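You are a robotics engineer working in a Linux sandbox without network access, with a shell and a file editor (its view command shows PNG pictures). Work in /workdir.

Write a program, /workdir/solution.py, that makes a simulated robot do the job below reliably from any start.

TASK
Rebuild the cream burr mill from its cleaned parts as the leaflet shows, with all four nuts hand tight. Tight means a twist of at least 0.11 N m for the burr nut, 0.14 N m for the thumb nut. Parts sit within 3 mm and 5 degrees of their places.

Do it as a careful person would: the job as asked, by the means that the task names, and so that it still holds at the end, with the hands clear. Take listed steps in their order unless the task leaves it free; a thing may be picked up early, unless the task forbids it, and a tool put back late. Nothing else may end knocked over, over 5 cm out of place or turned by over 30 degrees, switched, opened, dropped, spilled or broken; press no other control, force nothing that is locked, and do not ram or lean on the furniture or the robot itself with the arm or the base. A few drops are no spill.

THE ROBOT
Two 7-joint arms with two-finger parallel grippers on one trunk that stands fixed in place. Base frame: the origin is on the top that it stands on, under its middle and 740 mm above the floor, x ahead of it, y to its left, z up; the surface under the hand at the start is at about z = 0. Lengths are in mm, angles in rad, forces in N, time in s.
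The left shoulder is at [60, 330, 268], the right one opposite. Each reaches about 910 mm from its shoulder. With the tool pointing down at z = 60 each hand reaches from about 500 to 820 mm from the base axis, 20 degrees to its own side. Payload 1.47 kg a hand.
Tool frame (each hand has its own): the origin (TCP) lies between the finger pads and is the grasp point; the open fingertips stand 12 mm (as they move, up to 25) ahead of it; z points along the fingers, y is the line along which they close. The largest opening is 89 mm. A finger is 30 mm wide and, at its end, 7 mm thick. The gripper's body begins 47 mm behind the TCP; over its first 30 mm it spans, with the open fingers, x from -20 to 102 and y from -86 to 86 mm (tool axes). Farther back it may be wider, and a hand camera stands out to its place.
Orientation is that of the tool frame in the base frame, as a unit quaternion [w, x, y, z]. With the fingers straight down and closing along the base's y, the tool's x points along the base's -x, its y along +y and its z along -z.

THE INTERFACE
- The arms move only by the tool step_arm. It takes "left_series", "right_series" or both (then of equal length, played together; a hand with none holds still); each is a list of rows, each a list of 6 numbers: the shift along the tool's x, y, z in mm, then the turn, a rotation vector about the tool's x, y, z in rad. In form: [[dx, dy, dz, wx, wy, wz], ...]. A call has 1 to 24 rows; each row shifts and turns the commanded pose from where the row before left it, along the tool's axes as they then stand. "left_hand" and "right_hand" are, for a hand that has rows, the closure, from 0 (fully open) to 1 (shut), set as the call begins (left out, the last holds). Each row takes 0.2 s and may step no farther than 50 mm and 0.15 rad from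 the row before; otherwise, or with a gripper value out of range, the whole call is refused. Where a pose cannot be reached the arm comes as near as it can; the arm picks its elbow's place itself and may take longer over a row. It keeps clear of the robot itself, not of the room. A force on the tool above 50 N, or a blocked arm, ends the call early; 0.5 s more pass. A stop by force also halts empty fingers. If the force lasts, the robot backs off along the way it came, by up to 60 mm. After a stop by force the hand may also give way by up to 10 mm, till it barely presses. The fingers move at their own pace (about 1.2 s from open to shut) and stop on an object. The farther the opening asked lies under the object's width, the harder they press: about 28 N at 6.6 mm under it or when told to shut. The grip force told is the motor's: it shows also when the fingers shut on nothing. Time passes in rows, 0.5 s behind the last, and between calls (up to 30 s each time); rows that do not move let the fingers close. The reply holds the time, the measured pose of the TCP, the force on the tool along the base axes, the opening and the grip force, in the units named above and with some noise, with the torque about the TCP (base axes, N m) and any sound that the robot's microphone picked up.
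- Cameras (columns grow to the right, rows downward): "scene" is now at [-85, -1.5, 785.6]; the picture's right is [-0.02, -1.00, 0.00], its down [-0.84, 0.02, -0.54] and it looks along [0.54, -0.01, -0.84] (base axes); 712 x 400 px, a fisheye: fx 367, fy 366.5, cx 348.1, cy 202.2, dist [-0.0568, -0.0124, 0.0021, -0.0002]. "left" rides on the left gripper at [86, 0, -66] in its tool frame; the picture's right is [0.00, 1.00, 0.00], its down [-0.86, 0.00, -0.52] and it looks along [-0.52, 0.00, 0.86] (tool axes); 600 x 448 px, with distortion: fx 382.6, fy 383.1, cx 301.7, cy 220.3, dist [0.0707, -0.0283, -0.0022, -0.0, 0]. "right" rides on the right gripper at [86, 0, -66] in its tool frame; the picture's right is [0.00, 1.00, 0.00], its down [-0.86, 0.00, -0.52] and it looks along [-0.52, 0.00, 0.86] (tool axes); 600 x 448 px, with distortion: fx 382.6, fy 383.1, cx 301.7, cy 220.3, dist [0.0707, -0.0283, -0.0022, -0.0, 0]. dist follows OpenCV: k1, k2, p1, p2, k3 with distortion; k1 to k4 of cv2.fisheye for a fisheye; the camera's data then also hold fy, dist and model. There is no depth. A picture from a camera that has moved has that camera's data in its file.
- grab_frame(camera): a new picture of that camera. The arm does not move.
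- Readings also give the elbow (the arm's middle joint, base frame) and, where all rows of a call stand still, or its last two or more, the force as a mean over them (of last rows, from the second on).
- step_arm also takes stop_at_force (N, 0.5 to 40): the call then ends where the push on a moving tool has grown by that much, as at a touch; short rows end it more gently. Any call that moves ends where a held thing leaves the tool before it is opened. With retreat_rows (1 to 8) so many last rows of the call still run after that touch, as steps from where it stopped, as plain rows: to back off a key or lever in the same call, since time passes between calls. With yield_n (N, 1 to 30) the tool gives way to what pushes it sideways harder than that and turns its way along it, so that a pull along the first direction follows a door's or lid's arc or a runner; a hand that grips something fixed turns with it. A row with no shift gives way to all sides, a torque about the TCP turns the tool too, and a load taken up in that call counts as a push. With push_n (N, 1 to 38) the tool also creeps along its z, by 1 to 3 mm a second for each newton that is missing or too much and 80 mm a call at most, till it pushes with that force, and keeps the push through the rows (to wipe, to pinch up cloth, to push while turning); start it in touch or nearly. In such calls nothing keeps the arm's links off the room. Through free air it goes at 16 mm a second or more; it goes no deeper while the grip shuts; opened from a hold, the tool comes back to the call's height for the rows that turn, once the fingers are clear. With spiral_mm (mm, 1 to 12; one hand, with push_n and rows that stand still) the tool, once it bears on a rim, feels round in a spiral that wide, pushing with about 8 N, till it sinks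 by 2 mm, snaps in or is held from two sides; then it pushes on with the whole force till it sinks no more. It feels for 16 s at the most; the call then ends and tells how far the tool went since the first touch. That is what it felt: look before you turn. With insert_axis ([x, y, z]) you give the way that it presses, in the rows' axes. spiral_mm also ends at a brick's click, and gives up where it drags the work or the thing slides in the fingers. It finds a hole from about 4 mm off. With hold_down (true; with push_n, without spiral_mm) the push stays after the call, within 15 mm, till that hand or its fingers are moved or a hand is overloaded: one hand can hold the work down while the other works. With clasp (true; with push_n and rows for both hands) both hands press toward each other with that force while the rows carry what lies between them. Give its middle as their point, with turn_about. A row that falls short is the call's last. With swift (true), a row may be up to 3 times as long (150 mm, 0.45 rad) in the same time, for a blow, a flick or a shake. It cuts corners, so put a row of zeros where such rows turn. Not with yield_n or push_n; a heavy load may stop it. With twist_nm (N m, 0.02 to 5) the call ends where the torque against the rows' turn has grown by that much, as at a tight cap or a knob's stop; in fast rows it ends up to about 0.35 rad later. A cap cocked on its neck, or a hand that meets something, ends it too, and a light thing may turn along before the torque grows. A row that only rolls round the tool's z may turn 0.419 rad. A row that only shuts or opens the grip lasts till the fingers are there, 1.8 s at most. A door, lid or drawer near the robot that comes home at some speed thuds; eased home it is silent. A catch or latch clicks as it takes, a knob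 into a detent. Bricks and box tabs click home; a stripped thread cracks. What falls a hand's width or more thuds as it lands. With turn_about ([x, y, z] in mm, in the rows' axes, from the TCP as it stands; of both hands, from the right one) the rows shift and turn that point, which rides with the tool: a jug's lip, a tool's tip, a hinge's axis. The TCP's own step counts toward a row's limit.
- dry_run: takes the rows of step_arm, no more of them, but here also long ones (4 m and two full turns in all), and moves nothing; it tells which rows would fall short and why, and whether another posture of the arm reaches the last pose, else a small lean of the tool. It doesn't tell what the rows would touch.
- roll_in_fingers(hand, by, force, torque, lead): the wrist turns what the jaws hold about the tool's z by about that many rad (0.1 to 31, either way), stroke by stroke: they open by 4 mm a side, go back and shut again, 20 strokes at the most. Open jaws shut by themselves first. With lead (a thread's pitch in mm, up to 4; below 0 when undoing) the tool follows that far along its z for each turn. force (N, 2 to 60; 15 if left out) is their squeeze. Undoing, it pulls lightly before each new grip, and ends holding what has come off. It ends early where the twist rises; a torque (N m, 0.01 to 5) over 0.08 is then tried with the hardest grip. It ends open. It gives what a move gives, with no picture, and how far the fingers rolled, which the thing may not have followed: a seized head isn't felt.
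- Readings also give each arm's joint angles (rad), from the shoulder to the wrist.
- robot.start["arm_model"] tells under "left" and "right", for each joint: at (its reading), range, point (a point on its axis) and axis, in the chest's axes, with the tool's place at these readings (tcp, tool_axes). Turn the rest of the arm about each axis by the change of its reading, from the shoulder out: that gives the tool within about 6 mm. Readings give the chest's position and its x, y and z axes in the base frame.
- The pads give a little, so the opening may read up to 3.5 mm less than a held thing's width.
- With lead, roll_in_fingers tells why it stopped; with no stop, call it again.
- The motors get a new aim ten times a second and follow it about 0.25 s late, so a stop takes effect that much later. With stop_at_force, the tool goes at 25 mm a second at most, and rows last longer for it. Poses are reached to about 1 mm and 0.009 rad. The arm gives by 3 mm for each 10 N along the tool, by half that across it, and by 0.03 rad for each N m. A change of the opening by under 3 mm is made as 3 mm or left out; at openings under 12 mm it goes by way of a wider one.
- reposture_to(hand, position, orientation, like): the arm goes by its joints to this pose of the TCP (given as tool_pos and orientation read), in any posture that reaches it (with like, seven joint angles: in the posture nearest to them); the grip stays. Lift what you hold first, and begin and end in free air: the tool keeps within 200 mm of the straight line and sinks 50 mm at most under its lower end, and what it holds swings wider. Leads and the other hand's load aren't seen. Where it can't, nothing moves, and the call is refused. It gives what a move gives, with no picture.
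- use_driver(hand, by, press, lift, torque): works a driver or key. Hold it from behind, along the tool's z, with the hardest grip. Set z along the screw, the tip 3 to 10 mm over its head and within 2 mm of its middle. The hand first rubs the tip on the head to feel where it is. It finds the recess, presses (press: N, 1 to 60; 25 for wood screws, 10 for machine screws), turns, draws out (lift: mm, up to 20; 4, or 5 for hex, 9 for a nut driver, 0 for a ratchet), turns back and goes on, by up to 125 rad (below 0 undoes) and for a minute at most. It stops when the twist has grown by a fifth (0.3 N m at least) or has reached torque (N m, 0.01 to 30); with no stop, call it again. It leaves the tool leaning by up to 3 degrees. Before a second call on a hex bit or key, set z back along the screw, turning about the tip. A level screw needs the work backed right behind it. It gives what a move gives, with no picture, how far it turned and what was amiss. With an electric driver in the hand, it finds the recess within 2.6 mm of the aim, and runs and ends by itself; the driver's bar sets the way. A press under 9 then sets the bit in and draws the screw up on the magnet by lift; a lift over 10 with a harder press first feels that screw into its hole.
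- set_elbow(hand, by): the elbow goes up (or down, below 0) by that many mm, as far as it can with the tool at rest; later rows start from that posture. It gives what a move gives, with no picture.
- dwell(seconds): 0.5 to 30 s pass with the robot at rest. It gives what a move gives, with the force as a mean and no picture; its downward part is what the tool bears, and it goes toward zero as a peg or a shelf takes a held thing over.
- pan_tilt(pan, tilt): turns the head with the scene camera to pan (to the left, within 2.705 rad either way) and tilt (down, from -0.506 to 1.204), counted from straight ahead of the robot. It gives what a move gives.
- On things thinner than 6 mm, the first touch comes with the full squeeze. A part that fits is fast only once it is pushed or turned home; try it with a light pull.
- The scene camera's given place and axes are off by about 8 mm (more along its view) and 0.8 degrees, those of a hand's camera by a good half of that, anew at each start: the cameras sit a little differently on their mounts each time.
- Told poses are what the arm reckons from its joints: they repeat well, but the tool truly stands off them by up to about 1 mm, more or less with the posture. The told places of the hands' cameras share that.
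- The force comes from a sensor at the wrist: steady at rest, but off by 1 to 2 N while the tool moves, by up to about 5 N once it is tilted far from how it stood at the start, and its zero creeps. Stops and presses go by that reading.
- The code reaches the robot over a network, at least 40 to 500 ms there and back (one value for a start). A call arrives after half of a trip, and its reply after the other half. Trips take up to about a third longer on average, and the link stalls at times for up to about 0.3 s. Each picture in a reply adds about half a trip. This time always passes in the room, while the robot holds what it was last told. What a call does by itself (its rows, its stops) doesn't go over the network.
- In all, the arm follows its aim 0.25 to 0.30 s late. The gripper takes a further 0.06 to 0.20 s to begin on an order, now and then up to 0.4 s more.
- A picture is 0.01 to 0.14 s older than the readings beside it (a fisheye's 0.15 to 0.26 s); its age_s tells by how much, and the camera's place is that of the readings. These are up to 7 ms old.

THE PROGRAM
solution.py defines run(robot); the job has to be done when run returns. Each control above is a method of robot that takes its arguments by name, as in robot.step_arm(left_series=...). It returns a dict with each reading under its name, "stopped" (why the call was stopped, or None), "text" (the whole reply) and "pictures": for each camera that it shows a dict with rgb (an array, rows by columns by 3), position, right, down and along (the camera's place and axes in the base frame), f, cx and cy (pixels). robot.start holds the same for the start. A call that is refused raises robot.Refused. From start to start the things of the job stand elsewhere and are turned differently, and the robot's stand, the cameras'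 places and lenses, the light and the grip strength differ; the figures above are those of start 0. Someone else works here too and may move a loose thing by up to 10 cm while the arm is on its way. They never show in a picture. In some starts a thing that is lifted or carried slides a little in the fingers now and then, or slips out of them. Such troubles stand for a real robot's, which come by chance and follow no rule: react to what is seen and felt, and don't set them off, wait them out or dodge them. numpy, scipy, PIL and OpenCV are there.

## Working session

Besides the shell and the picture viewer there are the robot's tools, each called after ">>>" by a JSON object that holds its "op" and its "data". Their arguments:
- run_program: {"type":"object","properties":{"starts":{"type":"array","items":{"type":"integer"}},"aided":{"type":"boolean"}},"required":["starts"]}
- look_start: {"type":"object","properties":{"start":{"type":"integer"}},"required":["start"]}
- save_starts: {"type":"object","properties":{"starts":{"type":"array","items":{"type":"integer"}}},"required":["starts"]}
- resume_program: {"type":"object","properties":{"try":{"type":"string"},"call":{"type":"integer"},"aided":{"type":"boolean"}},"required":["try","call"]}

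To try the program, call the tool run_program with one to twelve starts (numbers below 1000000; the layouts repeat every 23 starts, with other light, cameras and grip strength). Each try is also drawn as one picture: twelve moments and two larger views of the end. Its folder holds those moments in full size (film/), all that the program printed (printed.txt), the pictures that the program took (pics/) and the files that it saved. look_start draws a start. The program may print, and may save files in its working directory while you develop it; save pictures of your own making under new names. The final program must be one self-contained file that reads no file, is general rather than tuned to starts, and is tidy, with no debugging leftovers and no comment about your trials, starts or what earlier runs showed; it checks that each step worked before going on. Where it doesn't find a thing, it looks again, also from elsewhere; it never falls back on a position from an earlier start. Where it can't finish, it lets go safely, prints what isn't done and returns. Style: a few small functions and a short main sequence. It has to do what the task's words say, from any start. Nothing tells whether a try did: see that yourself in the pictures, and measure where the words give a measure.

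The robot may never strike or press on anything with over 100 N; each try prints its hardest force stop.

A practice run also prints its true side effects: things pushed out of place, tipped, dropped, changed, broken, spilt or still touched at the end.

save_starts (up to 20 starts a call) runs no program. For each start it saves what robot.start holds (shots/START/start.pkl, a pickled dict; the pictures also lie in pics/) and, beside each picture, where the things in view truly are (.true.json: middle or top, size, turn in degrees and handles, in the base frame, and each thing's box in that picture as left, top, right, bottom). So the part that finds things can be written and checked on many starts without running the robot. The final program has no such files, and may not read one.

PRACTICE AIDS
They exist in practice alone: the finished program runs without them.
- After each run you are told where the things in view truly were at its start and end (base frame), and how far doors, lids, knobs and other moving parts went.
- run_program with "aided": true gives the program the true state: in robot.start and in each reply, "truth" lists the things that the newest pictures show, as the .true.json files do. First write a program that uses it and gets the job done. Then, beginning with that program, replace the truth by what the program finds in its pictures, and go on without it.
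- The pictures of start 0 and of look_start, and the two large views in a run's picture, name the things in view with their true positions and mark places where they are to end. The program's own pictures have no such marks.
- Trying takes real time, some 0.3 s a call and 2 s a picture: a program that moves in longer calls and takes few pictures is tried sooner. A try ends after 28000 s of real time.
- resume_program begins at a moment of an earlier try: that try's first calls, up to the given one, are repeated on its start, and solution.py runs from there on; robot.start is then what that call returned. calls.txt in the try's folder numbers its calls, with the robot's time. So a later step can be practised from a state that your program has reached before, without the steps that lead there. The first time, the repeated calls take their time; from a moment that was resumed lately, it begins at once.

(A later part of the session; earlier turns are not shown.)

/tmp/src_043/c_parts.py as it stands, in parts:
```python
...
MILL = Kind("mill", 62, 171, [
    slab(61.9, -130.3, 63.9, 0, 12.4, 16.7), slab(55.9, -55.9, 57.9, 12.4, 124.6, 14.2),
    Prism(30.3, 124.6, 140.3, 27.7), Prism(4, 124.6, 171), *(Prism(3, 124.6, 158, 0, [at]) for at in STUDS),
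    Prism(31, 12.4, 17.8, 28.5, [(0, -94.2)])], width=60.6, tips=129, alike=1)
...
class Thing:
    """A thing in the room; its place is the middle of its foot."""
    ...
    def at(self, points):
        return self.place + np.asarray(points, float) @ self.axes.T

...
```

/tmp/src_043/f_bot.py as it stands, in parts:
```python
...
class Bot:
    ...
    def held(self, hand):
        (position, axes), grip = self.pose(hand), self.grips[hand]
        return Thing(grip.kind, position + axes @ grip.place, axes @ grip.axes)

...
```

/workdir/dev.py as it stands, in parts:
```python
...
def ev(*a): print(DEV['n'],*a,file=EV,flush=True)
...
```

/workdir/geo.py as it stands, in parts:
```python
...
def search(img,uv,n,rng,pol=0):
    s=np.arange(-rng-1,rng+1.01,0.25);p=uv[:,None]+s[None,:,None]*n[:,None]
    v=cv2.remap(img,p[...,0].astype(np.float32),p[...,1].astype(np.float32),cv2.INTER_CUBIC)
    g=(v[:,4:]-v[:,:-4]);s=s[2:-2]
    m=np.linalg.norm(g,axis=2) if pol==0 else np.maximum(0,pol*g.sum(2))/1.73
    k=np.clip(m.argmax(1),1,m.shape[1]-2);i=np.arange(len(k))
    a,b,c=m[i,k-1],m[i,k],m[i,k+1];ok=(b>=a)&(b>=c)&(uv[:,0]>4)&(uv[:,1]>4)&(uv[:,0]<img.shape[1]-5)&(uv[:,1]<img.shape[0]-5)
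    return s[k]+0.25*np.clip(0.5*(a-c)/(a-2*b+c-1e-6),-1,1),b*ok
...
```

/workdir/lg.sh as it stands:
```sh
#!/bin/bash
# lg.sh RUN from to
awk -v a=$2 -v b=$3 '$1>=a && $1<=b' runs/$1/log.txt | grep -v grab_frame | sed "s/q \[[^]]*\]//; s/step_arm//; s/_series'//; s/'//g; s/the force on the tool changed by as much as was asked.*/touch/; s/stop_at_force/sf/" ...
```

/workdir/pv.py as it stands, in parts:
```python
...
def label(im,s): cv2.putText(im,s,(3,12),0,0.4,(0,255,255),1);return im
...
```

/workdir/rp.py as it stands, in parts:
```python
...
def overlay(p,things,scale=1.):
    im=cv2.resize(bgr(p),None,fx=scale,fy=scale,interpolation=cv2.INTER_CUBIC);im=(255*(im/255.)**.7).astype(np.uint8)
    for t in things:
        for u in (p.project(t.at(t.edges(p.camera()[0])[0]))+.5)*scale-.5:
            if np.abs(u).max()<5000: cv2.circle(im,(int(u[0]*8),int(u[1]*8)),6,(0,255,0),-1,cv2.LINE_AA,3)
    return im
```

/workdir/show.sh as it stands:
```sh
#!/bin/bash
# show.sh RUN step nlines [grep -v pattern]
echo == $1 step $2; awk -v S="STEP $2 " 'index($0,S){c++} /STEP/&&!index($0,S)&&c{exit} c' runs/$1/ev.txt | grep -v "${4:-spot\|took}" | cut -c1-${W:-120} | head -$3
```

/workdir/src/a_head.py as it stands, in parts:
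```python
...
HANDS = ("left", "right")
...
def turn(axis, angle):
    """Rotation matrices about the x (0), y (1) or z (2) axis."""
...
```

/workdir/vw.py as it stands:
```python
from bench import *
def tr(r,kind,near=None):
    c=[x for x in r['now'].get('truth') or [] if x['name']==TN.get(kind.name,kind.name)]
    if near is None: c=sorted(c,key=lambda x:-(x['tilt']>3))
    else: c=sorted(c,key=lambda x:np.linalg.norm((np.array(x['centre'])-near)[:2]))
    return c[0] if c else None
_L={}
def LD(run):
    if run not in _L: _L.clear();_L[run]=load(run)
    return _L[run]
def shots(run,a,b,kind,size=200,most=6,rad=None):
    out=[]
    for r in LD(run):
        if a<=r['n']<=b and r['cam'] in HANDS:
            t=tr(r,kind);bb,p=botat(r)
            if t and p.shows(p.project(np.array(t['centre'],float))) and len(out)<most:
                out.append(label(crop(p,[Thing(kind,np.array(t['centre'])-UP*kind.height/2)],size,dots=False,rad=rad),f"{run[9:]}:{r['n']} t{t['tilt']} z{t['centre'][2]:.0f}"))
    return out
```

```bash
cd /workdir; cat > q41.py <<'EOF'
from vw import *
import sys
run,a,b=sys.argv[1],int(sys.argv[2]),int(sys.argv[3]);names=sys.argv[4].split(',')
for r in LD(run):
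    if a<=r['n']<=b and r['cam'] in HANDS and r['now'].get('truth'):
        T=r['now']['truth'];m=[t for t in T if t['name']=='burr mill']
        if not m: continue
        m=m[0];M=Thing(MILL,np.array([*m['centre'][:2],0.]),turn(2,np.radians(m['yaw'])));M.place=M.at((0,33.3,0))
        print(r['n'],r['tag'],'mill',M.place[:2],m['yaw'],[(t['name'][:7],((np.array(t['centre'])-M.place)@M.axes).round(1).tolist()[:2],t['foot_top_z'][0],t['tilt']) for t in T if any(n in t['name'] for n in names) and np.linalg.norm((t['centre']-M.place)[:2])<90])
EOF
python3 q41.py 043_start22 440 730 thumb,carrier,spacer | cut -c1-330; python3 q41.py 043_start7 470 525 thumb,carrier | cut -c1-300
```

```text
441 check_seat mill [ 153.7 -201. ] 90.0 [('spacer', [38.0, -22.3], 125.0, 0), ('spacer', [-38.0, -22.3], 125.0, 0), ('spacer', [1.0, 43.7], 125.0, 0)]
447 spotted mill [ 153.7 -201. ] 90.0 [('spacer', [38.0, -22.3], 125.0, 0), ('spacer', [-38.0, -22.3], 125.0, 0)]
449 spotted mill [ 153.7 -201. ] 90.0 [('spacer', [38.0, -22.3], 125.0, 0), ('spacer', [-38.0, -22.3], 125.0, 0)]
452 spotted mill [ 153.7 -201. ] 90.0 [('spacer', [38.0, -22.3], 125.0, 0), ('spacer', [-38.0, -22.3], 125.0, 0)]
454 spotted mill [ 153.7 -201. ] 90.0 [('spacer', [38.0, -22.3], 125.0, 0), ('spacer', [-38.0, -22.3], 125.0, 0)]
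463 check_grip mill [ 153.7 -201. ] 90.0 [('burr ca', [2.0, 8.7], 194.0, 0), ('spacer', [38.0, -22.3], 125.0, 0), ('spacer', [-38.0, -22.3], 125.0, 0), ('spacer', [1.0, 43.7], 125.0, 0)]
466 check_grip mill [ 153.7 -201. ] 90.0 [('burr ca', [1.0, 9.7], 171.0, 0), ('spacer', [38.0, -22.3], 125.0, 0), ('spacer', [-38.0, -22.3], 125.0, 0), ('spacer', [1.0, 43.7], 125.0, 0)]
473 check_grip mill [ 153.7 -201. ] 90.0 [('burr ca', [5.0, 3.7], 150.0, 1), ('spacer', [38.0, -22.3], 125.0, 0), ('spacer', [-38.0, -22.3], 125.0, 0), ('spacer', [-0.0, 43.7], 125.0, 0)]
475 check_grip mill [ 153.7 -201. ] 90.0 [('burr ca', [5.0, 3.7], 178.0, 1), ('spacer', [38.0, -22.3], 125.0, 0), ('spacer', [-38.0, -22.3], 125.0, 0), ('spacer', [-0.0, 43.7], 125.0, 0)]
477 check_grip mill [ 153.7 -201. ] 90.0 [('burr ca', [2.0, 10.7], 172.0, 0), ('spacer', [38.0, -22.3], 125.0, 0), ('spacer', [-38.0, -22.3], 125.0, 0), ('spacer', [-0.0, 43.7], 125.0, 0)]
484 check_grip mill [ 153.7 -201. ] 90.0 [('burr ca', [5.0, 14.7], 144.0, 5), ('spacer', [38.0, -22.3], 125.0, 0), ('spacer', [-38.0, -22.3], 125.0, 0), ('spacer', [-0.0, 43.7], 125.0, 0)]
487 check_seat mill [ 153.7 -201. ] 90.0 [('burr ca', [5.0, 14.7], 144.0, 5), ('spacer', [38.0, -22.3], 125.0, 0), ('spacer', [-38.0, -22.3], 125.0, 0), ('spacer', [-0.0, 43.7], 125.0, 0)]
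495 spotted mill [ 153.7 -201. ] 90.0 [('burr ca', [5.0, 14.7], 144.0, 5), ('spacer', [38.0, -22.3], 125.0, 0), ('spacer', [-38.0, -22.3], 125.0, 0)]
497 spotted mill [ 153.7 -201. ] 90.0 [('burr ca', [5.0, 14.7], 144.0, 5), ('spacer', [38.0, -22.3], 125.0, 0), ('spacer', [-38.0, -22.3], 125.0, 0)]
500 spotted mill [ 153.7 -201. ] 90.0 [('burr ca', [5.0, 14.7], 144.0, 5), ('spacer', [38.0, -22.3], 125.0, 0), ('spacer', [-38.0, -22.3], 125.0, 0)]
502 spotted mill [ 153.7 -201. ] 90.0 [('burr ca', [5.0, 14.7], 144.0, 5), ('spacer', [38.0, -22.3], 125.0, 0), ('spacer', [-38.0, -22.3], 125.0, 0)]
519 spotted mill [ 153.7 -201. ] 90.0 [('burr ca', [5.0, 14.7], 144.0, 5), ('spacer', [38.0, -22.3], 125.0, 0)]
521 spotted mill [ 153.7 -201. ] 90.0 [('burr ca', [5.0, 14.7], 144.0, 5), ('spacer', [38.0, -22.3], 125.0, 0)]
524 spotted mill [ 153.7 -201. ] 90.0 [('burr ca', [5.0, 14.7], 144.0, 5), ('spacer', [38.0, -22.3], 125.0, 0)]
526 spotted mill [ 153.7 -201. ] 90.0 [('burr ca', [5.0, 14.7], 144.0, 5), ('spacer', [38.0, -22.3], 125.0, 0)]
540 spotted mill [ 153.7 -201. ] 90.0 [('burr ca', [5.0, 14.7], 144.0, 5), ('spacer', [38.0, -22.3], 125.0, 0)]
542 spotted mill [ 153.7 -201. ] 90.0 [('burr ca', [5.0, 14.7], 144.0, 5), ('spacer', [38.0, -22.3], 125.0, 0)]
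545 spotted mill [ 153.7 -201. ] 90.0 [('burr ca', [5.0, 14.7], 144.0, 5), ('spacer', [38.0, -22.3], 125.0, 0)]
547 spotted mill [ 153.7 -201. ] 90.0 [('burr ca', [5.0, 14.7], 144.0, 5), ('spacer', [38.0, -22.3], 125.0, 0)]
558 check_grip mill [ 153.7 -201. ] 90.0 [('burr ca', [5.0, 14.7], 144.0, 5), ('spacer', [38.0, -22.3], 125.0, 0), ('spacer', [-38.0, -22.3], 125.0, 0), ('thumb n', [-1.0, 43.7], 196.0, 1)]
561 check_grip mill [ 153.7 -201. ] 90.0 [('burr ca', [5.0, 14.7], 144.0, 5), ('spacer', [38.0, -22.3], 125.0, 0), ('spacer', [-38.0, -22.3], 125.0, 0), ('thumb n', [1.0, 45.7], 171.0, 1)]
609 check_seat mill [ 153.7 -201. ] 90.0 [('burr ca', [5.0, 14.7], 140.0, 6), ('spacer', [37.0, -22.3], 125.0, 0), ('spacer', [-38.0, -22.3], 125.0, 0), ('thumb n', [-0.0, 43.7], 147.0, 0)]
617 spotted mill [ 153.7 -201. ] 90.0 [('burr ca', [5.0, 14.7], 140.0, 6), ('spacer', [37.0, -22.3], 125.0, 0), ('thumb n', [-0.0, 43.7], 147.0, 0)]
619 spotted mill [ 153.7 -201. ] 90.0 [('burr ca', [5.0, 14.7], 140.0, 6), ('spacer', [37.0, -22.3], 125.0, 0), ('thumb n', [-0.0, 43.7], 147.0, 0)]
623 spotted mill [ 153.7 -201. ] 90.0 [('burr ca', [5.0, 14.7], 140.0, 6), ('spacer', [37.0, -22.3], 125.0, 0), ('thumb n', [-0.0, 43.7], 147.0, 0)]
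625 spotted mill [ 153.7 -201. ] 90.0 [('burr ca', [5.0, 14.7], 140.0, 6), ('spacer', [37.0, -22.3], 125.0, 0), ('thumb n', [-0.0, 43.7], 147.0, 0)]
636 check_grip mill [ 153.7 -201. ] 90.0 [('burr ca', [5.0, 14.7], 140.0, 6), ('spacer', [37.0, -22.3], 125.0, 0), ('spacer', [-38.0, -22.3], 125.0, 0), ('thumb n', [-38.0, -22.3], 196.0, 0), ('thumb n', [-0.0, 43.7], 147.0, 0)]
640 check_grip mill [ 153.7 -201. ] 90.0 [('burr ca', [5.0, 14.7], 140.0, 6), ('spacer', [37.0, -22.3], 125.0, 0), ('spacer', [-38.0, -22.3], 125.0, 0), ('thumb n', [-38.0, -22.3], 172.0, 1), ('thumb n', [-0.0, 43.7], 147.0, 0)]
657 take_again mill [ 153.7 -201. ] 90.0 [('burr ca', [5.0, 14.7], 139.0, 6), ('spacer', [37.0, -22.3], 125.0, 0), ('spacer', [-39.0, -22.3], 125.0, 0), ('thumb n', [15.0, -47.3], 119.0, 77), ('thumb n', [-0.0, 43.7], 147.0, 0)]
658 take_again mill [ 153.7 -201. ] 90.0 [('burr ca', [5.0, 14.7], 139.0, 6), ('spacer', [37.0, -22.3], 125.0, 0), ('spacer', [-39.0, -22.3], 125.0, 0), ('thumb n', [15.0, -47.3], 119.0, 77), ('thumb n', [-0.0, 43.7], 147.0, 0)]
672 photograph mill [ 153.7 -201. ] 90.0 [('burr ca', [5.0, 14.7], 139.0, 6), ('spacer', [37.0, -22.3], 125.0, 0), ('spacer', [-39.0, -22.3], 125.0, 0), ('thumb n', [15.0, -47.3], 119.0, 77), ('thumb n', [-0.0, 43.7], 147.0, 0)]
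674 photograph mill [ 153.7 -201. ] 90.0 [('burr ca', [5.0, 14.7], 139.0, 6), ('spacer', [37.0, -22.3], 125.0, 0), ('thumb n', [15.0, -47.3], 119.0, 77), ('thumb n', [-0.0, 43.7], 147.0, 0)]
678 photograph mill [ 153.7 -201. ] 90.0 [('burr ca', [5.0, 14.7], 139.0, 6), ('spacer', [37.0, -22.3], 125.0, 0), ('spacer', [-39.0, -22.3], 125.0, 0), ('spacer', [-0.0, 43.7], 125.0, 0), ('thumb n', [15.0, -47.3], 119.0, 77), ('thumb n', [-0.0, 43.7], 147.0, 0)]
684 examined mill [ 153.7 -201. ] 90.0 [('burr ca', [5.0, 14.7], 139.0, 6), ('spacer', [37.0, -22.3], 125.0, 0), ('thumb n', [15.0, -47.3], 119.0, 77), ('thumb n', [-0.0, 43.7], 147.0, 0)]
686 examined mill [ 153.7 -201. ] 90.0 [('burr ca', [5.0, 14.7], 139.0, 6), ('spacer', [37.0, -22.3], 125.0, 0), ('thumb n', [15.0, -47.3], 119.0, 77), ('thumb n', [-0.0, 43.7], 147.0, 0)]
688 examined mill [ 153.7 -201. ] 90.0 [('burr ca', [5.0, 14.7], 139.0, 6), ('spacer', [37.0, -22.3], 125.0, 0), ('thumb n', [15.0, -47.3], 119.0, 77), ('thumb n', [-0.0, 43.7], 147.0, 0)]
689 spotted mill [ 153.7 -201. ] 90.0 [('burr ca', [5.0, 14.7], 139.0, 6), ('spacer', [37.0, -22.3], 125.0, 0), ('thumb n', [15.0, -47.3], 119.0, 77), ('thumb n', [-0.0, 43.7], 147.0, 0)]
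691 spotted mill [ 153.7 -201. ] 90.0 [('burr ca', [5.0, 14.7], 139.0, 6), ('spacer', [37.0, -22.3], 125.0, 0), ('thumb n', [15.0, -47.3], 119.0, 77), ('thumb n', [-0.0, 43.7], 147.0, 0)]
694 spotted mill [ 153.7 -201. ] 90.0 [('burr ca', [5.0, 14.7], 139.0, 6), ('spacer', [37.0, -22.3], 125.0, 0), ('thumb n', [15.0, -47.3], 119.0, 77), ('thumb n', [-0.0, 43.7], 147.0, 0)]
696 spotted mill [ 153.7 -201. ] 90.0 [('burr ca', [5.0, 14.7], 139.0, 6), ('spacer', [37.0, -22.3], 125.0, 0), ('thumb n', [15.0, -47.3], 119.0, 77), ('thumb n', [-0.0, 43.7], 147.0, 0)]
703 check_grip mill [ 153.7 -201. ] 90.0 [('burr ca', [5.0, 14.7], 139.0, 6), ('spacer', [37.0, -22.3], 125.0, 0), ('spacer', [-39.0, -22.3], 125.0, 0), ('thumb n', [-39.0, -21.3], 196.0, 0), ('thumb n', [15.0, -47.3], 119.0, 77), ('thumb n', [-0.0, 43.7], 147.0, 0)]
706 check_grip mill [ 153.7 -201. ] 90.0 [('burr ca', [5.0, 14.7], 139.0, 6), ('spacer', [37.0, -22.3], 125.0, 0), ('spacer', [-39.0, -22.3], 125.0, 0), ('thumb n', [-38.0, -22.3], 173.0, 0), ('thumb n', [15.0, -47.3], 119.0, 77), ('thumb n', [-0.0, 43.7], 147.0, 0)]
724 take_again mill [ 153.7 -201. ] 90.0 [('burr ca', [5.0, 14.7], 140.0, 6), ('spacer', [37.0, -22.3], 125.0, 0), ('spacer', [-39.0, -21.3], 125.0, 0), ('thumb n', [15.0, -47.3], 119.0, 77), ('thumb n', [-0.0, 43.7], 147.0, 0)]
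725 take_again mill [ 153.7 -201. ] 90.0 [('burr ca', [5.0, 14.7], 140.0, 6), ('spacer', [37.0, -22.3], 125.0, 0), ('spacer', [-39.0, -21.3], 125.0, 0), ('thumb n', [15.0, -47.3], 119.0, 77), ('thumb n', [-0.0, 43.7], 147.0, 0)]
477 check_grip mill [ 411.7 -192.7] -72.0 [('burr ca', [-0.6, 10.0], 141.0, 0), ('thumb n', [-1.5, 42.9], 197.0, 0)]
481 check_grip mill [ 411.7 -192.7] -72.0 [('burr ca', [-0.6, 10.0], 141.0, 0), ('thumb n', [-1.2, 43.9], 173.0, 0)]
500 check_seat mill [ 416.7 -186.6] -79.0 [('burr ca', [-1.0, 8.7], 141.0, 0), ('thumb n', [-1.4, 43.4], 149.0, 0)]
506 spotted mill [ 416.7 -186.6] -79.0 [('burr ca', [-1.0, 8.7], 141.0, 0), ('thumb n', [-1.4, 43.4], 149.0, 0)]
508 spotted mill [ 416.7 -186.6] -79.0 [('burr ca', [-1.0, 8.7], 141.0, 0), ('thumb n', [-1.4, 43.4], 149.0, 0)]
511 spotted mill [ 416.7 -186.6] -79.0 [('burr ca', [-1.0, 8.7], 141.0, 0), ('thumb n', [-1.4, 43.4], 149.0, 0)]
513 spotted mill [ 416.7 -186.6] -79.0 [('burr ca', [-1.0, 8.7], 141.0, 0), ('thumb n', [-1.4, 43.4], 149.0, 0)]
521 check_grip mill [ 416.7 -186.6] -79.0 [('burr ca', [-1.0, 8.7], 141.0, 0), ('thumb n', [-1.4, 43.4], 149.0, 0), ('thumb n', [-31.6, -33.3], 195.0, 0)]
```

```bash
cd /workdir; ./show.sh 043_start22 8 30 took; W=290 ./lg.sh 043_start22 462 487 | sed 's/stopped in row/row/; s/the left tool went since the first touch/went/'
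```

```text
== 043_start22 step 8
441 STEP 8 burr carrier t=847 real=946
441  take left pitch 0.0 cost 0.1 [172.7 -41.4]
447   spot 2.0 e(-0.6,0.9,0.0) y0.4 0.56/1.00 c0.89
449   spot 0.4 e(-0.3,0.6,0.0) y0.5 0.51/1.00 c0.67
452   spot 0.2 e(-0.5,0.6,0.0) y0.4 0.47/0.92 c0.52
454   spot 0.4 e(-0.3,1.3,-0.0) y0.4 0.45/0.70 c0.43
463   grip [0. 0. 0.] t0 e(1.6,-1.4,0.8) y8.6 0.22/0.68
463   mill [-0.9 -0.5  0. ] e(0.6,-0.1,0.0) y0.1 0.68/0.54 seat [0. 0. 0.]
466   grip [0. 0. 0.] t0 e(1.5,-1.0,1.0) y9.0 0.26/0.68
466   mill [0.3 0.1 0. ] e(0.8,0.0,0.0) y0.1 0.65/0.55 seat [0. 0. 0.]
468   lower [ -0.3  -0.1 158.1] F [0.3 0.2 1. ]
470   lower [  2.9  -6.4 150.2] F [0.6 0.1 0.3]
472   lower [  2.8  -6.4 150. ] F [0.4 0.  0.8]
473   grip [0. 0. 0.] t1 e(1.9,-2.3,-0.0) y10.0 TILT1 0.23/0.68
473   x sink it does not go in
475   grip [0. 0. 0.] t1 e(2.1,-0.9,0.2) y10.0 TILT1 0.25/0.68
475   mill [-0.4  0.3  0. ] e(0.4,0.3,0.0) y0.1 0.61/0.55 seat [0. 0. 0.]
477   grip [ 0.  0. -0.] t0 e(1.7,-1.9,-0.3) y10.1 0.23/0.68
477   mill [-0.  -0.1  0. ] e(0.4,0.2,0.0) y0.1 0.61/0.55 seat [0. 0. 0.]
479   lower [ -0.5  -0.3 157.6] F [-0.1  0.1  0.8]
481   lower [  1.    7.5 156.8] F [ 0.1 -0.1  0.9]
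483   lower [  3.6   4.6 147.7] F [-0.1  0.   0.7]
484   grip [0. 0. 0.] t5 e(1.5,-1.4,3.7) y11.2 TILT5 0.18/0.65
487   seat burr  [ 0.8  0.7 -0.1] t2 0.18/1.00 0.16/1.00 true e(6.1,-4.9,-3.4) y10.1 TILT5
462 885.6 reposture_to {hand: left} [  0.3   2.9 222.9] F [ 0.1  0.1 -0.3] Tz -0.02 gap 57.1 26.1  
464 887.7  {left: (1, [1.09, -0.76, -0.03, -0.0, 0.01, -0.01]), sf: 6} [ -0.7   3.5 223.3] F [ 0.3 -0.5 -0.2] Tz -0.02 gap 57.1 26.1  
465 889.5  {left: (3, [-0.49, 0.57, 23.2, -0.0, -0.01, 0.0]), sf: 6} [  0.2   3.  200.1] F [ 0.2  0.2 -0.2] Tz -0.01 gap 57.1 25.7  
467 891.6  {left: (1, [-0.12, -0.17, 10.0, -0.0, -0.0, -0.0]), sf: 6} [  0.2   3.5 189.8] F [-0.1  0.1 -0.3] Tz -0.02 gap 57.1 26.0  
468 893.7  {left: (18, [0.05, -0.16, 26.12, 0.0, 0.0, 0.0]), sf: 4} [ -0.3   3.2 186.2] F [0.3 0.2 1. ] Tz -0.01 gap 57.1 25.8  row 6 (left hand): touch
469 900.7  {left: (6, [0.0, 0.0, 0.0, 0.0, 0.0, 0.0]), push_n: 8, spiral_mm: 3} [  2.8  -3.5 178.2] F [0.6 0.2 0.8] Tz -0.01 gap 57.1 25.0  went: [6.6, 4.2, -7.8] | row 6 (left hand): it sank and bears again, or is held from two sides
470 902.2  {left: (10, [-0.17, -0.09, 14.47, 0.0, 0.0, 0.0]), sf: 4} [  2.6  -3.4 178.3] F [0.6 0.1 0.3] Tz -0.01 gap 57.1 25.1  row 3 (left hand): touch
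471 907.6  {left: (6, [0.0, 0.0, 0.0, 0.0, 0.0, 0.0]), push_n: 8, spiral_mm: 3} [  3.3  -3.2 178.2] F [ 0.7 -0.6  0.5] Tz -0.02 gap 57.1 25.3  went: [-0.1, 0.8, -0.1] | row 6 (left hand): it sank and bears again, or is held from two sides
472 909.2  {left: (10, [-0.06, 0.12, 14.5, 0.0, 0.0, 0.0]), sf: 4} [  3.1  -3.3 178.1] F [0.4 0.  0.8] Tz -0.03 gap 57.1 25.0  row 4 (left hand): touch
474 912.1  {left: (6, [0.17, -0.22, -28.01, 0.0, 0.0, 0.0]), sf: 12} [  4.4  -3.4 206.3] F [-0.2  0.4 -0.3] Tz -0.02 gap 57.1 25.0  
476 914.2  {left: (2, [6.95, -4.11, 6.24, -0.01, -0.0, -0.0]), sf: 6} [ -0.1   3.5 199.8] F [ 0.2  0.  -0.6] Tz 0.0 gap 57.1 25.7  
478 916.4  {left: (1, [-0.39, -0.0, 9.7, -0.0, -0.0, 0.0]), sf: 6} [ -0.3   2.7 190.3] F [ 0.6 -0.2 -0.4] Tz -0.01 gap 57.1 25.3  
479 918.5  {left: (18, [-0.16, -0.11, 26.59, 0.0, 0.0, 0.0]), sf: 4} [ -0.6   2.8 185.7] F [-0.1  0.1  0.8] Tz -0.01 gap 57.1 25.7  row 7 (left hand): touch
480 924.2  {left: (6, [0.0, 0.0, 0.0, 0.0, 0.0, 0.0]), push_n: 8, spiral_mm: 3} [  0.4  12.  184.8] F [-2.3 -1.1  8.6] Tz 0.08 gap 56.8 25.7  went: [-9.0, 1.1, -0.7]
481 925.5  {left: (15, [-0.0, -0.08, 21.11, 0.0, 0.0, 0.0]), sf: 4} [  1.1  10.7 184.9] F [ 0.1 -0.1  0.9] Tz -0.03 gap 56.8 25.5  row 2 (left hand): touch
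482 934.2  {left: (6, [0.0, 0.0, 0.0, 0.0, 0.0, 0.0]), push_n: 8, spiral_mm: 5} [  4.2  10.  175.5] F [-0.1 -0.5  0.9] Tz 0.01 gap 56.8 25.5  went: [0.6, 2.8, -9.4] | row 6 (left hand): it sank and bears again, or is held from two sides
483 935.7  {left: (9, [0.92, 0.23, 12.11, 0.0, 0.0, 0.0]), sf: 4} [  4.2  10.  175.5] F [-0.1  0.   0.7] Tz 0.0 gap 56.8 25.1  row 3 (left hand): touch
485 938.4  {left: (1, [0.0, 0.0, 0.0, 0.0, 0.0, 0.0]), left_hand: 0.27191011235955065} [  4.1  10.  175.5] F [-0.1 -0.1  0.1] Tz 0.0 gap 65.2 0.0  
486 941.2  {left: (3, [-3.62, -0.91, -47.69, 0.0, 0.0, 0.0]), sf: 10} [  4.5  10.5 223. ] F [0.  0.1 0.1] Tz -0.01 gap 65.2 0.0  
```

```bash
cd /workdir; cat > q42.py <<'EOF'
from vw import *
import sys
run=sys.argv[1];out=[]
for n in map(int,sys.argv[2:]):
    b,p=at(LD(run),n);h=p.hand;T=[b.held(h)] if b.grips[h] else []
    im=overlay(p,T+[b.mill],1);out.append(label(im[100:448,100:500].copy(),str(n)))
while len(out)%3: out.append(out[0]*0)
cv2.imwrite('v/a.png',np.vstack([np.hstack(out[i:i+3]) for i in range(0,len(out),3)]))
EOF
python3 q42.py 043_start22 463 466 473 477 484 487
```

```text
(no output)
```

View /workdir/v/a.png

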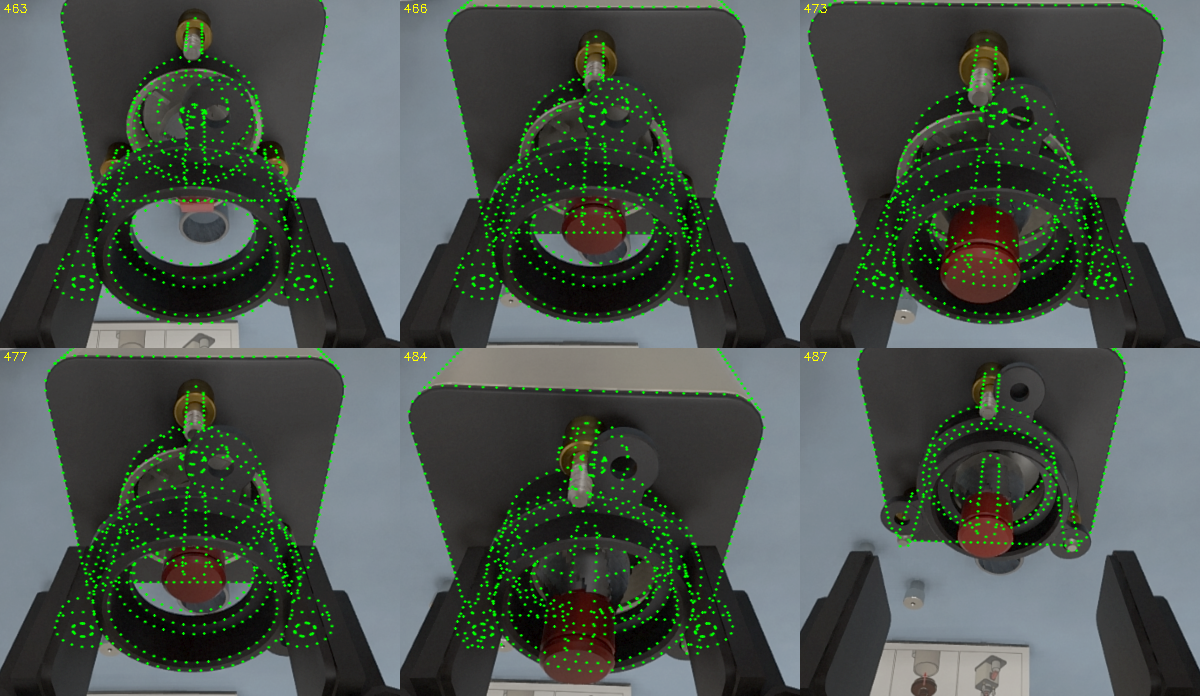

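```bash
cd /workdir; cat > q43.py <<'EOF'
import re,glob,collections,numpy as np
G=collections.defaultdict(list);S=collections.defaultdict(list)
for f in sorted(glob.glob('runs/04[0-3]_*/ev.txt')):
    kind=None;first=False
    for l in open(f):
        if m:=re.search(r'STEP \d+ (\D+) t=',l): kind=m[1]
        if ' took ' in l: first=True
        if (m:=re.search(r'^(\d+)\s+grip (\[.*?\]) t(\d+) e\((.*?)\)(?: y(\S+))?(?: TILT(\d+))? (\S+)/',l)) and first:
            first=False;e=np.array(eval(m[4]));y=float(m[5] or 0);t=int(m[6] or 0);s=float(m[7]);d=np.array(m[2][1:-1].split(),float);G[kind].append(s)
            if np.hypot(*e[:2])>2.3 or abs(e[2])>2.2 or abs(y)>2 or t>2 or np.abs(d).max()>1.5 or s<0.21: print(f[5:-7],m[1],kind,'moved',d,'t',m[3],'err',e,'y',y,'T',t,'sup',s)
        if m:=re.search(r'^(\d+)\s+seat .*?\] t\d+ (\S+)/\S+ (\S+)/',l): S[kind].append((float(m[3]),f[5:-7],m[1]))
for k in G: print(k,len(G[k]),'grip',np.percentile(G[k],[0,10,50]).round(2),'seat',[(s,a[1:].replace('_start',':'),b) for s,a,b in sorted(S[k])[:4]],np.median([s[0] for s in S[k]]).round(2))
EOF
python3 q43.py; grep -h "spiral_mm" runs/04[0-3]_*/log.txt | grep -o "first touch: \[[^]]*\].*" | sed 's/first touch: //; s/stopped in row . (.* hand)://' | cut -c1-90 | awk '{print}' | sort | uniq -c | sort -k1,1nr | head -70 | cut -c5-60 | paste - - | column -t -s$'\t'
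```

```text
040_start1 653 burr carrier moved [0. 0. 0.] t 0 err [16.6  3.9  0.6] y 0.3 T 0 sup 0.26
040_start13 382 burr carrier moved [ 0.  0. -0.] t 0 err [ 0.7 16.6  0.8] y -0.0 T 0 sup 0.24
040_start13 667 bean tube moved [ 0.2 -0.5  3. ] t 0 err [-0.3 -0.5  3.4] y 0.0 T 0 sup 0.42
040_start14 150 chute moved [ 0.  -0.  -1.7] t 1 err [2.  0.5 0.6] y 0.6 T 1 sup 0.7
040_start15 228 chute moved [0. 0. 0.] t 1 err [ 0.3 -4.2  4.8] y 74.1 T 87 sup 0.14
040_start15 267 chute moved [0. 0. 0.] t 0 err [-7.1 -8.5  4.2] y 72.5 T 87 sup 0.07
040_start17 398 burr carrier moved [ 0.  0. -0.] t 1 err [  4.2 -15.1   0.4] y -0.7 T 1 sup 0.39
040_start18 473 burr carrier moved [0. 0. 0.] t 1 err [-5.6 15.2  0.8] y 0.5 T 1 sup 0.28
040_start20 112 chute moved [-1.3 -0.1  0.8] t 1 err [2.5 0.5 1.1] y -0.0 T 0 sup 0.69
040_start20 141 sweeper wheel moved [ 0.  0. -0.] t 1 err [2.8 1.5 1.2] y 0.0 T 1 sup 0.38
040_start20 173 cone burr moved [0. 0. 0.] t 0 err [2.5 0.8 0.8] y 0.0 T 0 sup 0.45
040_start20 199 burr nut moved [0. 0. 0.] t 0 err [ 2.2  1.9 -0.8] y 0.0 T 0 sup 0.59
040_start20 283 spacer moved [0. 0. 0.] t 0 err [-2.5 -0.4  0.1] y 0.0 T 0 sup 0.58
040_start20 352 spacer moved [0. 0. 0.] t 0 err [-0.1 -2.3 -0.1] y 0.0 T 0 sup 0.44
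040_start20 379 burr carrier moved [0. 0. 0.] t 0 err [12.3  9.3  0.6] y 0.1 T 0 sup 0.32
040_start20 489 thumb nut moved [0. 0. 0.] t 1 err [ 0.3 -2.7 -0.5] y 0.0 T 1 sup 0.39
040_start20 648 ring burr moved [0. 0. 0.] t 0 err [-2.5 -0.7  0.3] y 0.0 T 0 sup 0.47
040_start21 207 burr nut moved [ 0.  0. -0.] t 0 err [-1.8 -1.5 -0.5] y 0.0 T 0 sup 0.26
040_start21 395 burr carrier moved [0. 0. 0.] t 0 err [0.4 0.2 1.9] y 0.1 T 0 sup 0.2
042_start10 115 chute moved [0. 0. 0.] t 0 err [ 2.8  0.3 -0.1] y -0.3 T 0 sup 0.34
042_start10 387 burr carrier moved [0. 0. 0.] t 0 err [-12.9 -11.2   0.4] y 0.2 T 0 sup 0.27
042_start11 579 burr carrier moved [0. 0. 0.] t 0 err [ 3.3 15.1  0.4] y -0.5 T 0 sup 0.29
042_start14 274 burr nut moved [0. 0. 0.] t 0 err [-0.6 -2.3 -0.5] y 0.0 T 1 sup 0.29
042_start14 747 bean tube moved [0. 0. 0.] t 0 err [-2.2 -0.7 21.2] y 0.0 T 1 sup 0.13
042_start14 853 bean tube moved [0.2 0.4 2.4] t 0 err [ 0.1 -1.1  2.4] y 0.0 T 0 sup 0.43
042_start15 103 dosing cup moved [  0.4  -0.5 -10.1] t 0 err [1.3 0.3 0.2] y 0.0 T 0 sup 0.49
042_start15 449 burr carrier moved [0. 0. 0.] t 0 err [ -4.  -14.9   0.4] y -0.4 T 0 sup 0.33
042_start22 325 spacer moved [-0.  -0.1 -4. ] t 0 err [0.2 0.9 0.5] y 0.0 T 1 sup 0.58
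042_start3 458 burr carrier moved [0. 0. 0.] t 0 err [-13.7  -9.1   0.6] y 0.2 T 0 sup 0.37
042_start4 424 burr carrier moved [0. 0. 0.] t 0 err [ -1.2 -16.4   0.1] y 0.6 T 0 sup 0.25
042_start4 684 bean tube moved [ 0.  0. -0.] t 0 err [2.4 0.2 0.1] y 0.0 T 0 sup 0.43
042_start6 164 chute moved [-2.3 -0.8 -0.7] t 4 err [-0.8 -0.3  2.8] y -0.5 T 2 sup 0.66
042_start6 821 bean tube moved [ 0.2  0.1 -5.8] t 1 err [ 0.  -1.6  0.6] y 0.0 T 1 sup 0.4
042_start7 399 burr carrier moved [0. 0. 0.] t 0 err [-11.6 -11.2   0.6] y 0.6 T 0 sup 0.34
042_start7 436 thumb nut moved [0. 0. 0.] t 0 err [ 0.5 -1.2  0.4] y 0.0 T 1 sup 0.2
042_start7 702 bean tube moved [0. 0. 0.] t 0 err [-2.4 -0.7  0.1] y 0.0 T 0 sup 0.29
043_start22 463 burr carrier moved [0. 0. 0.] t 0 err [ 1.6 -1.4  0.8] y 8.6 T 0 sup 0.22
043_start22 703 thumb nut moved [0. 0. 0.] t 0 err [-0.4 -0.4 -0.6] y 0.0 T 0 sup 0.2
043_start24 692 spacer moved [0. 0. 0.] t 0 err [ 0.7 -2.4 -0.2] y 0.0 T 180 sup 0.38
043_start24 719 burr carrier moved [0. 0. 0.] t 0 err [ 12.5 -12.2   0.1] y 0.1 T 0 sup 0.28
043_start24 749 thumb nut moved [ 0.  0. -0.] t 0 err [ 0.6 -2.4  0.4] y 0.0 T 0 sup 0.39
043_start25 120 chute moved [ 0.1 -0.1 -3.2] t 0 err [ 1.9 -1.1 -4.4] y 0.5 T 0 sup 0.44
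043_start3 452 burr carrier moved [0. 0. 0.] t 0 err [-13.8  -9.4   0.3] y 0.2 T 0 sup 0.36
043_start35 118 chute moved [-2.3  0.2 -0.4] t 5 err [-2.9  0.5  2.5] y -0.1 T 3 sup 0.62
043_start35 387 burr carrier moved [ 0.  0. -0.] t 0 err [-14.1  -6.6   0.4] y -0.1 T 0 sup 0.39
043_start35 738 stopper moved [-2.  -1.9 -1.1] t 3 err [ 0.6 -0.5  6.6] y 0.0 T 2 sup 0.31
043_start36 435 burr carrier moved [ 0.   0.2 -7.2] t 0 err [ -0.9 -16.1  -0.5] y 2.8 T 0 sup 0.32
043_start38 411 spacer moved [0. 0. 0.] t 0 err [-0.8 -0.2  0. ] y 0.0 T 0 sup 0.18
043_start38 470 burr carrier moved [0. 0. 0.] t 0 err [ -4.3 -15.3  -0.4] y 0.3 T 0 sup 0.28
043_start38 500 thumb nut moved [-0.1  0.1 -2.8] t 1 err [-0.9  1.  -0.1] y 0.0 T 1 sup 0.62
043_start7 440 burr carrier moved [0. 0. 0.] t 0 err [-12.2 -12.1   0.5] y 0.5 T 0 sup 0.31
043_start7 477 thumb nut moved [0. 0. 0.] t 0 err [1.2 0.  0. ] y 0.0 T 0 sup 0.18
043_start8 1153 stopper moved [0. 0. 0.] t 0 err [ 0.  -0.   5.3] y 0.0 T 2 sup 0.21
043_start9 662 burr carrier moved [0. 0. 0.] t 0 err [  7.1 -15.2   0.1] y -0.2 T 0 sup 0.26
dosing cup 35 grip [0.33 0.38 0.46] seat [(0.53, '40:18', '94'), (0.55, '40:1', '95'), (0.57, '40:15', '104'), (0.57, '40:19', '110')] 0.62
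chute 36 grip [0.07 0.36 0.56] seat [(0.32, '42:15', '176'), (0.37, '40:1', '165'), (0.39, '42:4', '136'), (0.4, '40:19', '141')] 0.48
sweeper wheel 33 grip [0.3  0.35 0.44] seat [(0.42, '42:11', '209'), (0.47, '42:10', '160'), (0.47, '43:39', '174'), (0.48, '42:4', '195')] 0.54
cone burr 32 grip [0.23 0.32 0.41] seat [(0.14, '40:1', '382'), (0.16, '42:15', '234'), (0.16, '43:25', '230'), (0.2, '43:7', '198')] 0.29
burr nut 32 grip [0.26 0.3  0.5 ] seat [(0.3, '42:11', '442'), (0.34, '40:13', '259'), (0.36, '42:6', '422'), (0.4, '40:1', '466')] 0.49
spacer 93 grip [0.18 0.34 0.56] seat [(0.25, '42:4', '406'), (0.35, '42:10', '369'), (0.35, '42:11', '533'), (0.35, '43:23', '422')] 0.55
burr carrier 31 grip [0.2  0.24 0.29] seat [(0.16, '43:22', '487'), (0.22, '40:13', '390'), (0.24, '42:4', '432'), (0.26, '42:10', '397')] 0.33
thumb nut 91 grip [0.18 0.33 0.48] seat [(0.02, '43:7', '500'), (0.05, '43:9', '929'), (0.42, '43:8', '721'), (0.45, '42:10', '606')] 0.56
ring burr 31 grip [0.27 0.32 0.42] seat [(0.21, '42:7', '682'), (0.47, '42:14', '728'), (0.47, '43:36', '711'), (0.51, '40:13', '648')] 0.59
bean tube 28 grip [0.13 0.29 0.38] seat [(0.19, '43:25', '756'), (0.24, '40:18', '796'), (0.28, '43:38', '761'), (0.32, '42:15', '735')] 0.45
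stopper 27 grip [0.21 0.34 0.43] seat [(0.37, '43:3', '903'), (0.48, '40:17', '732'), (0.49, '42:11', '916'), (0.49, '42:4', '749')] 0.55bash: column: command not found
```

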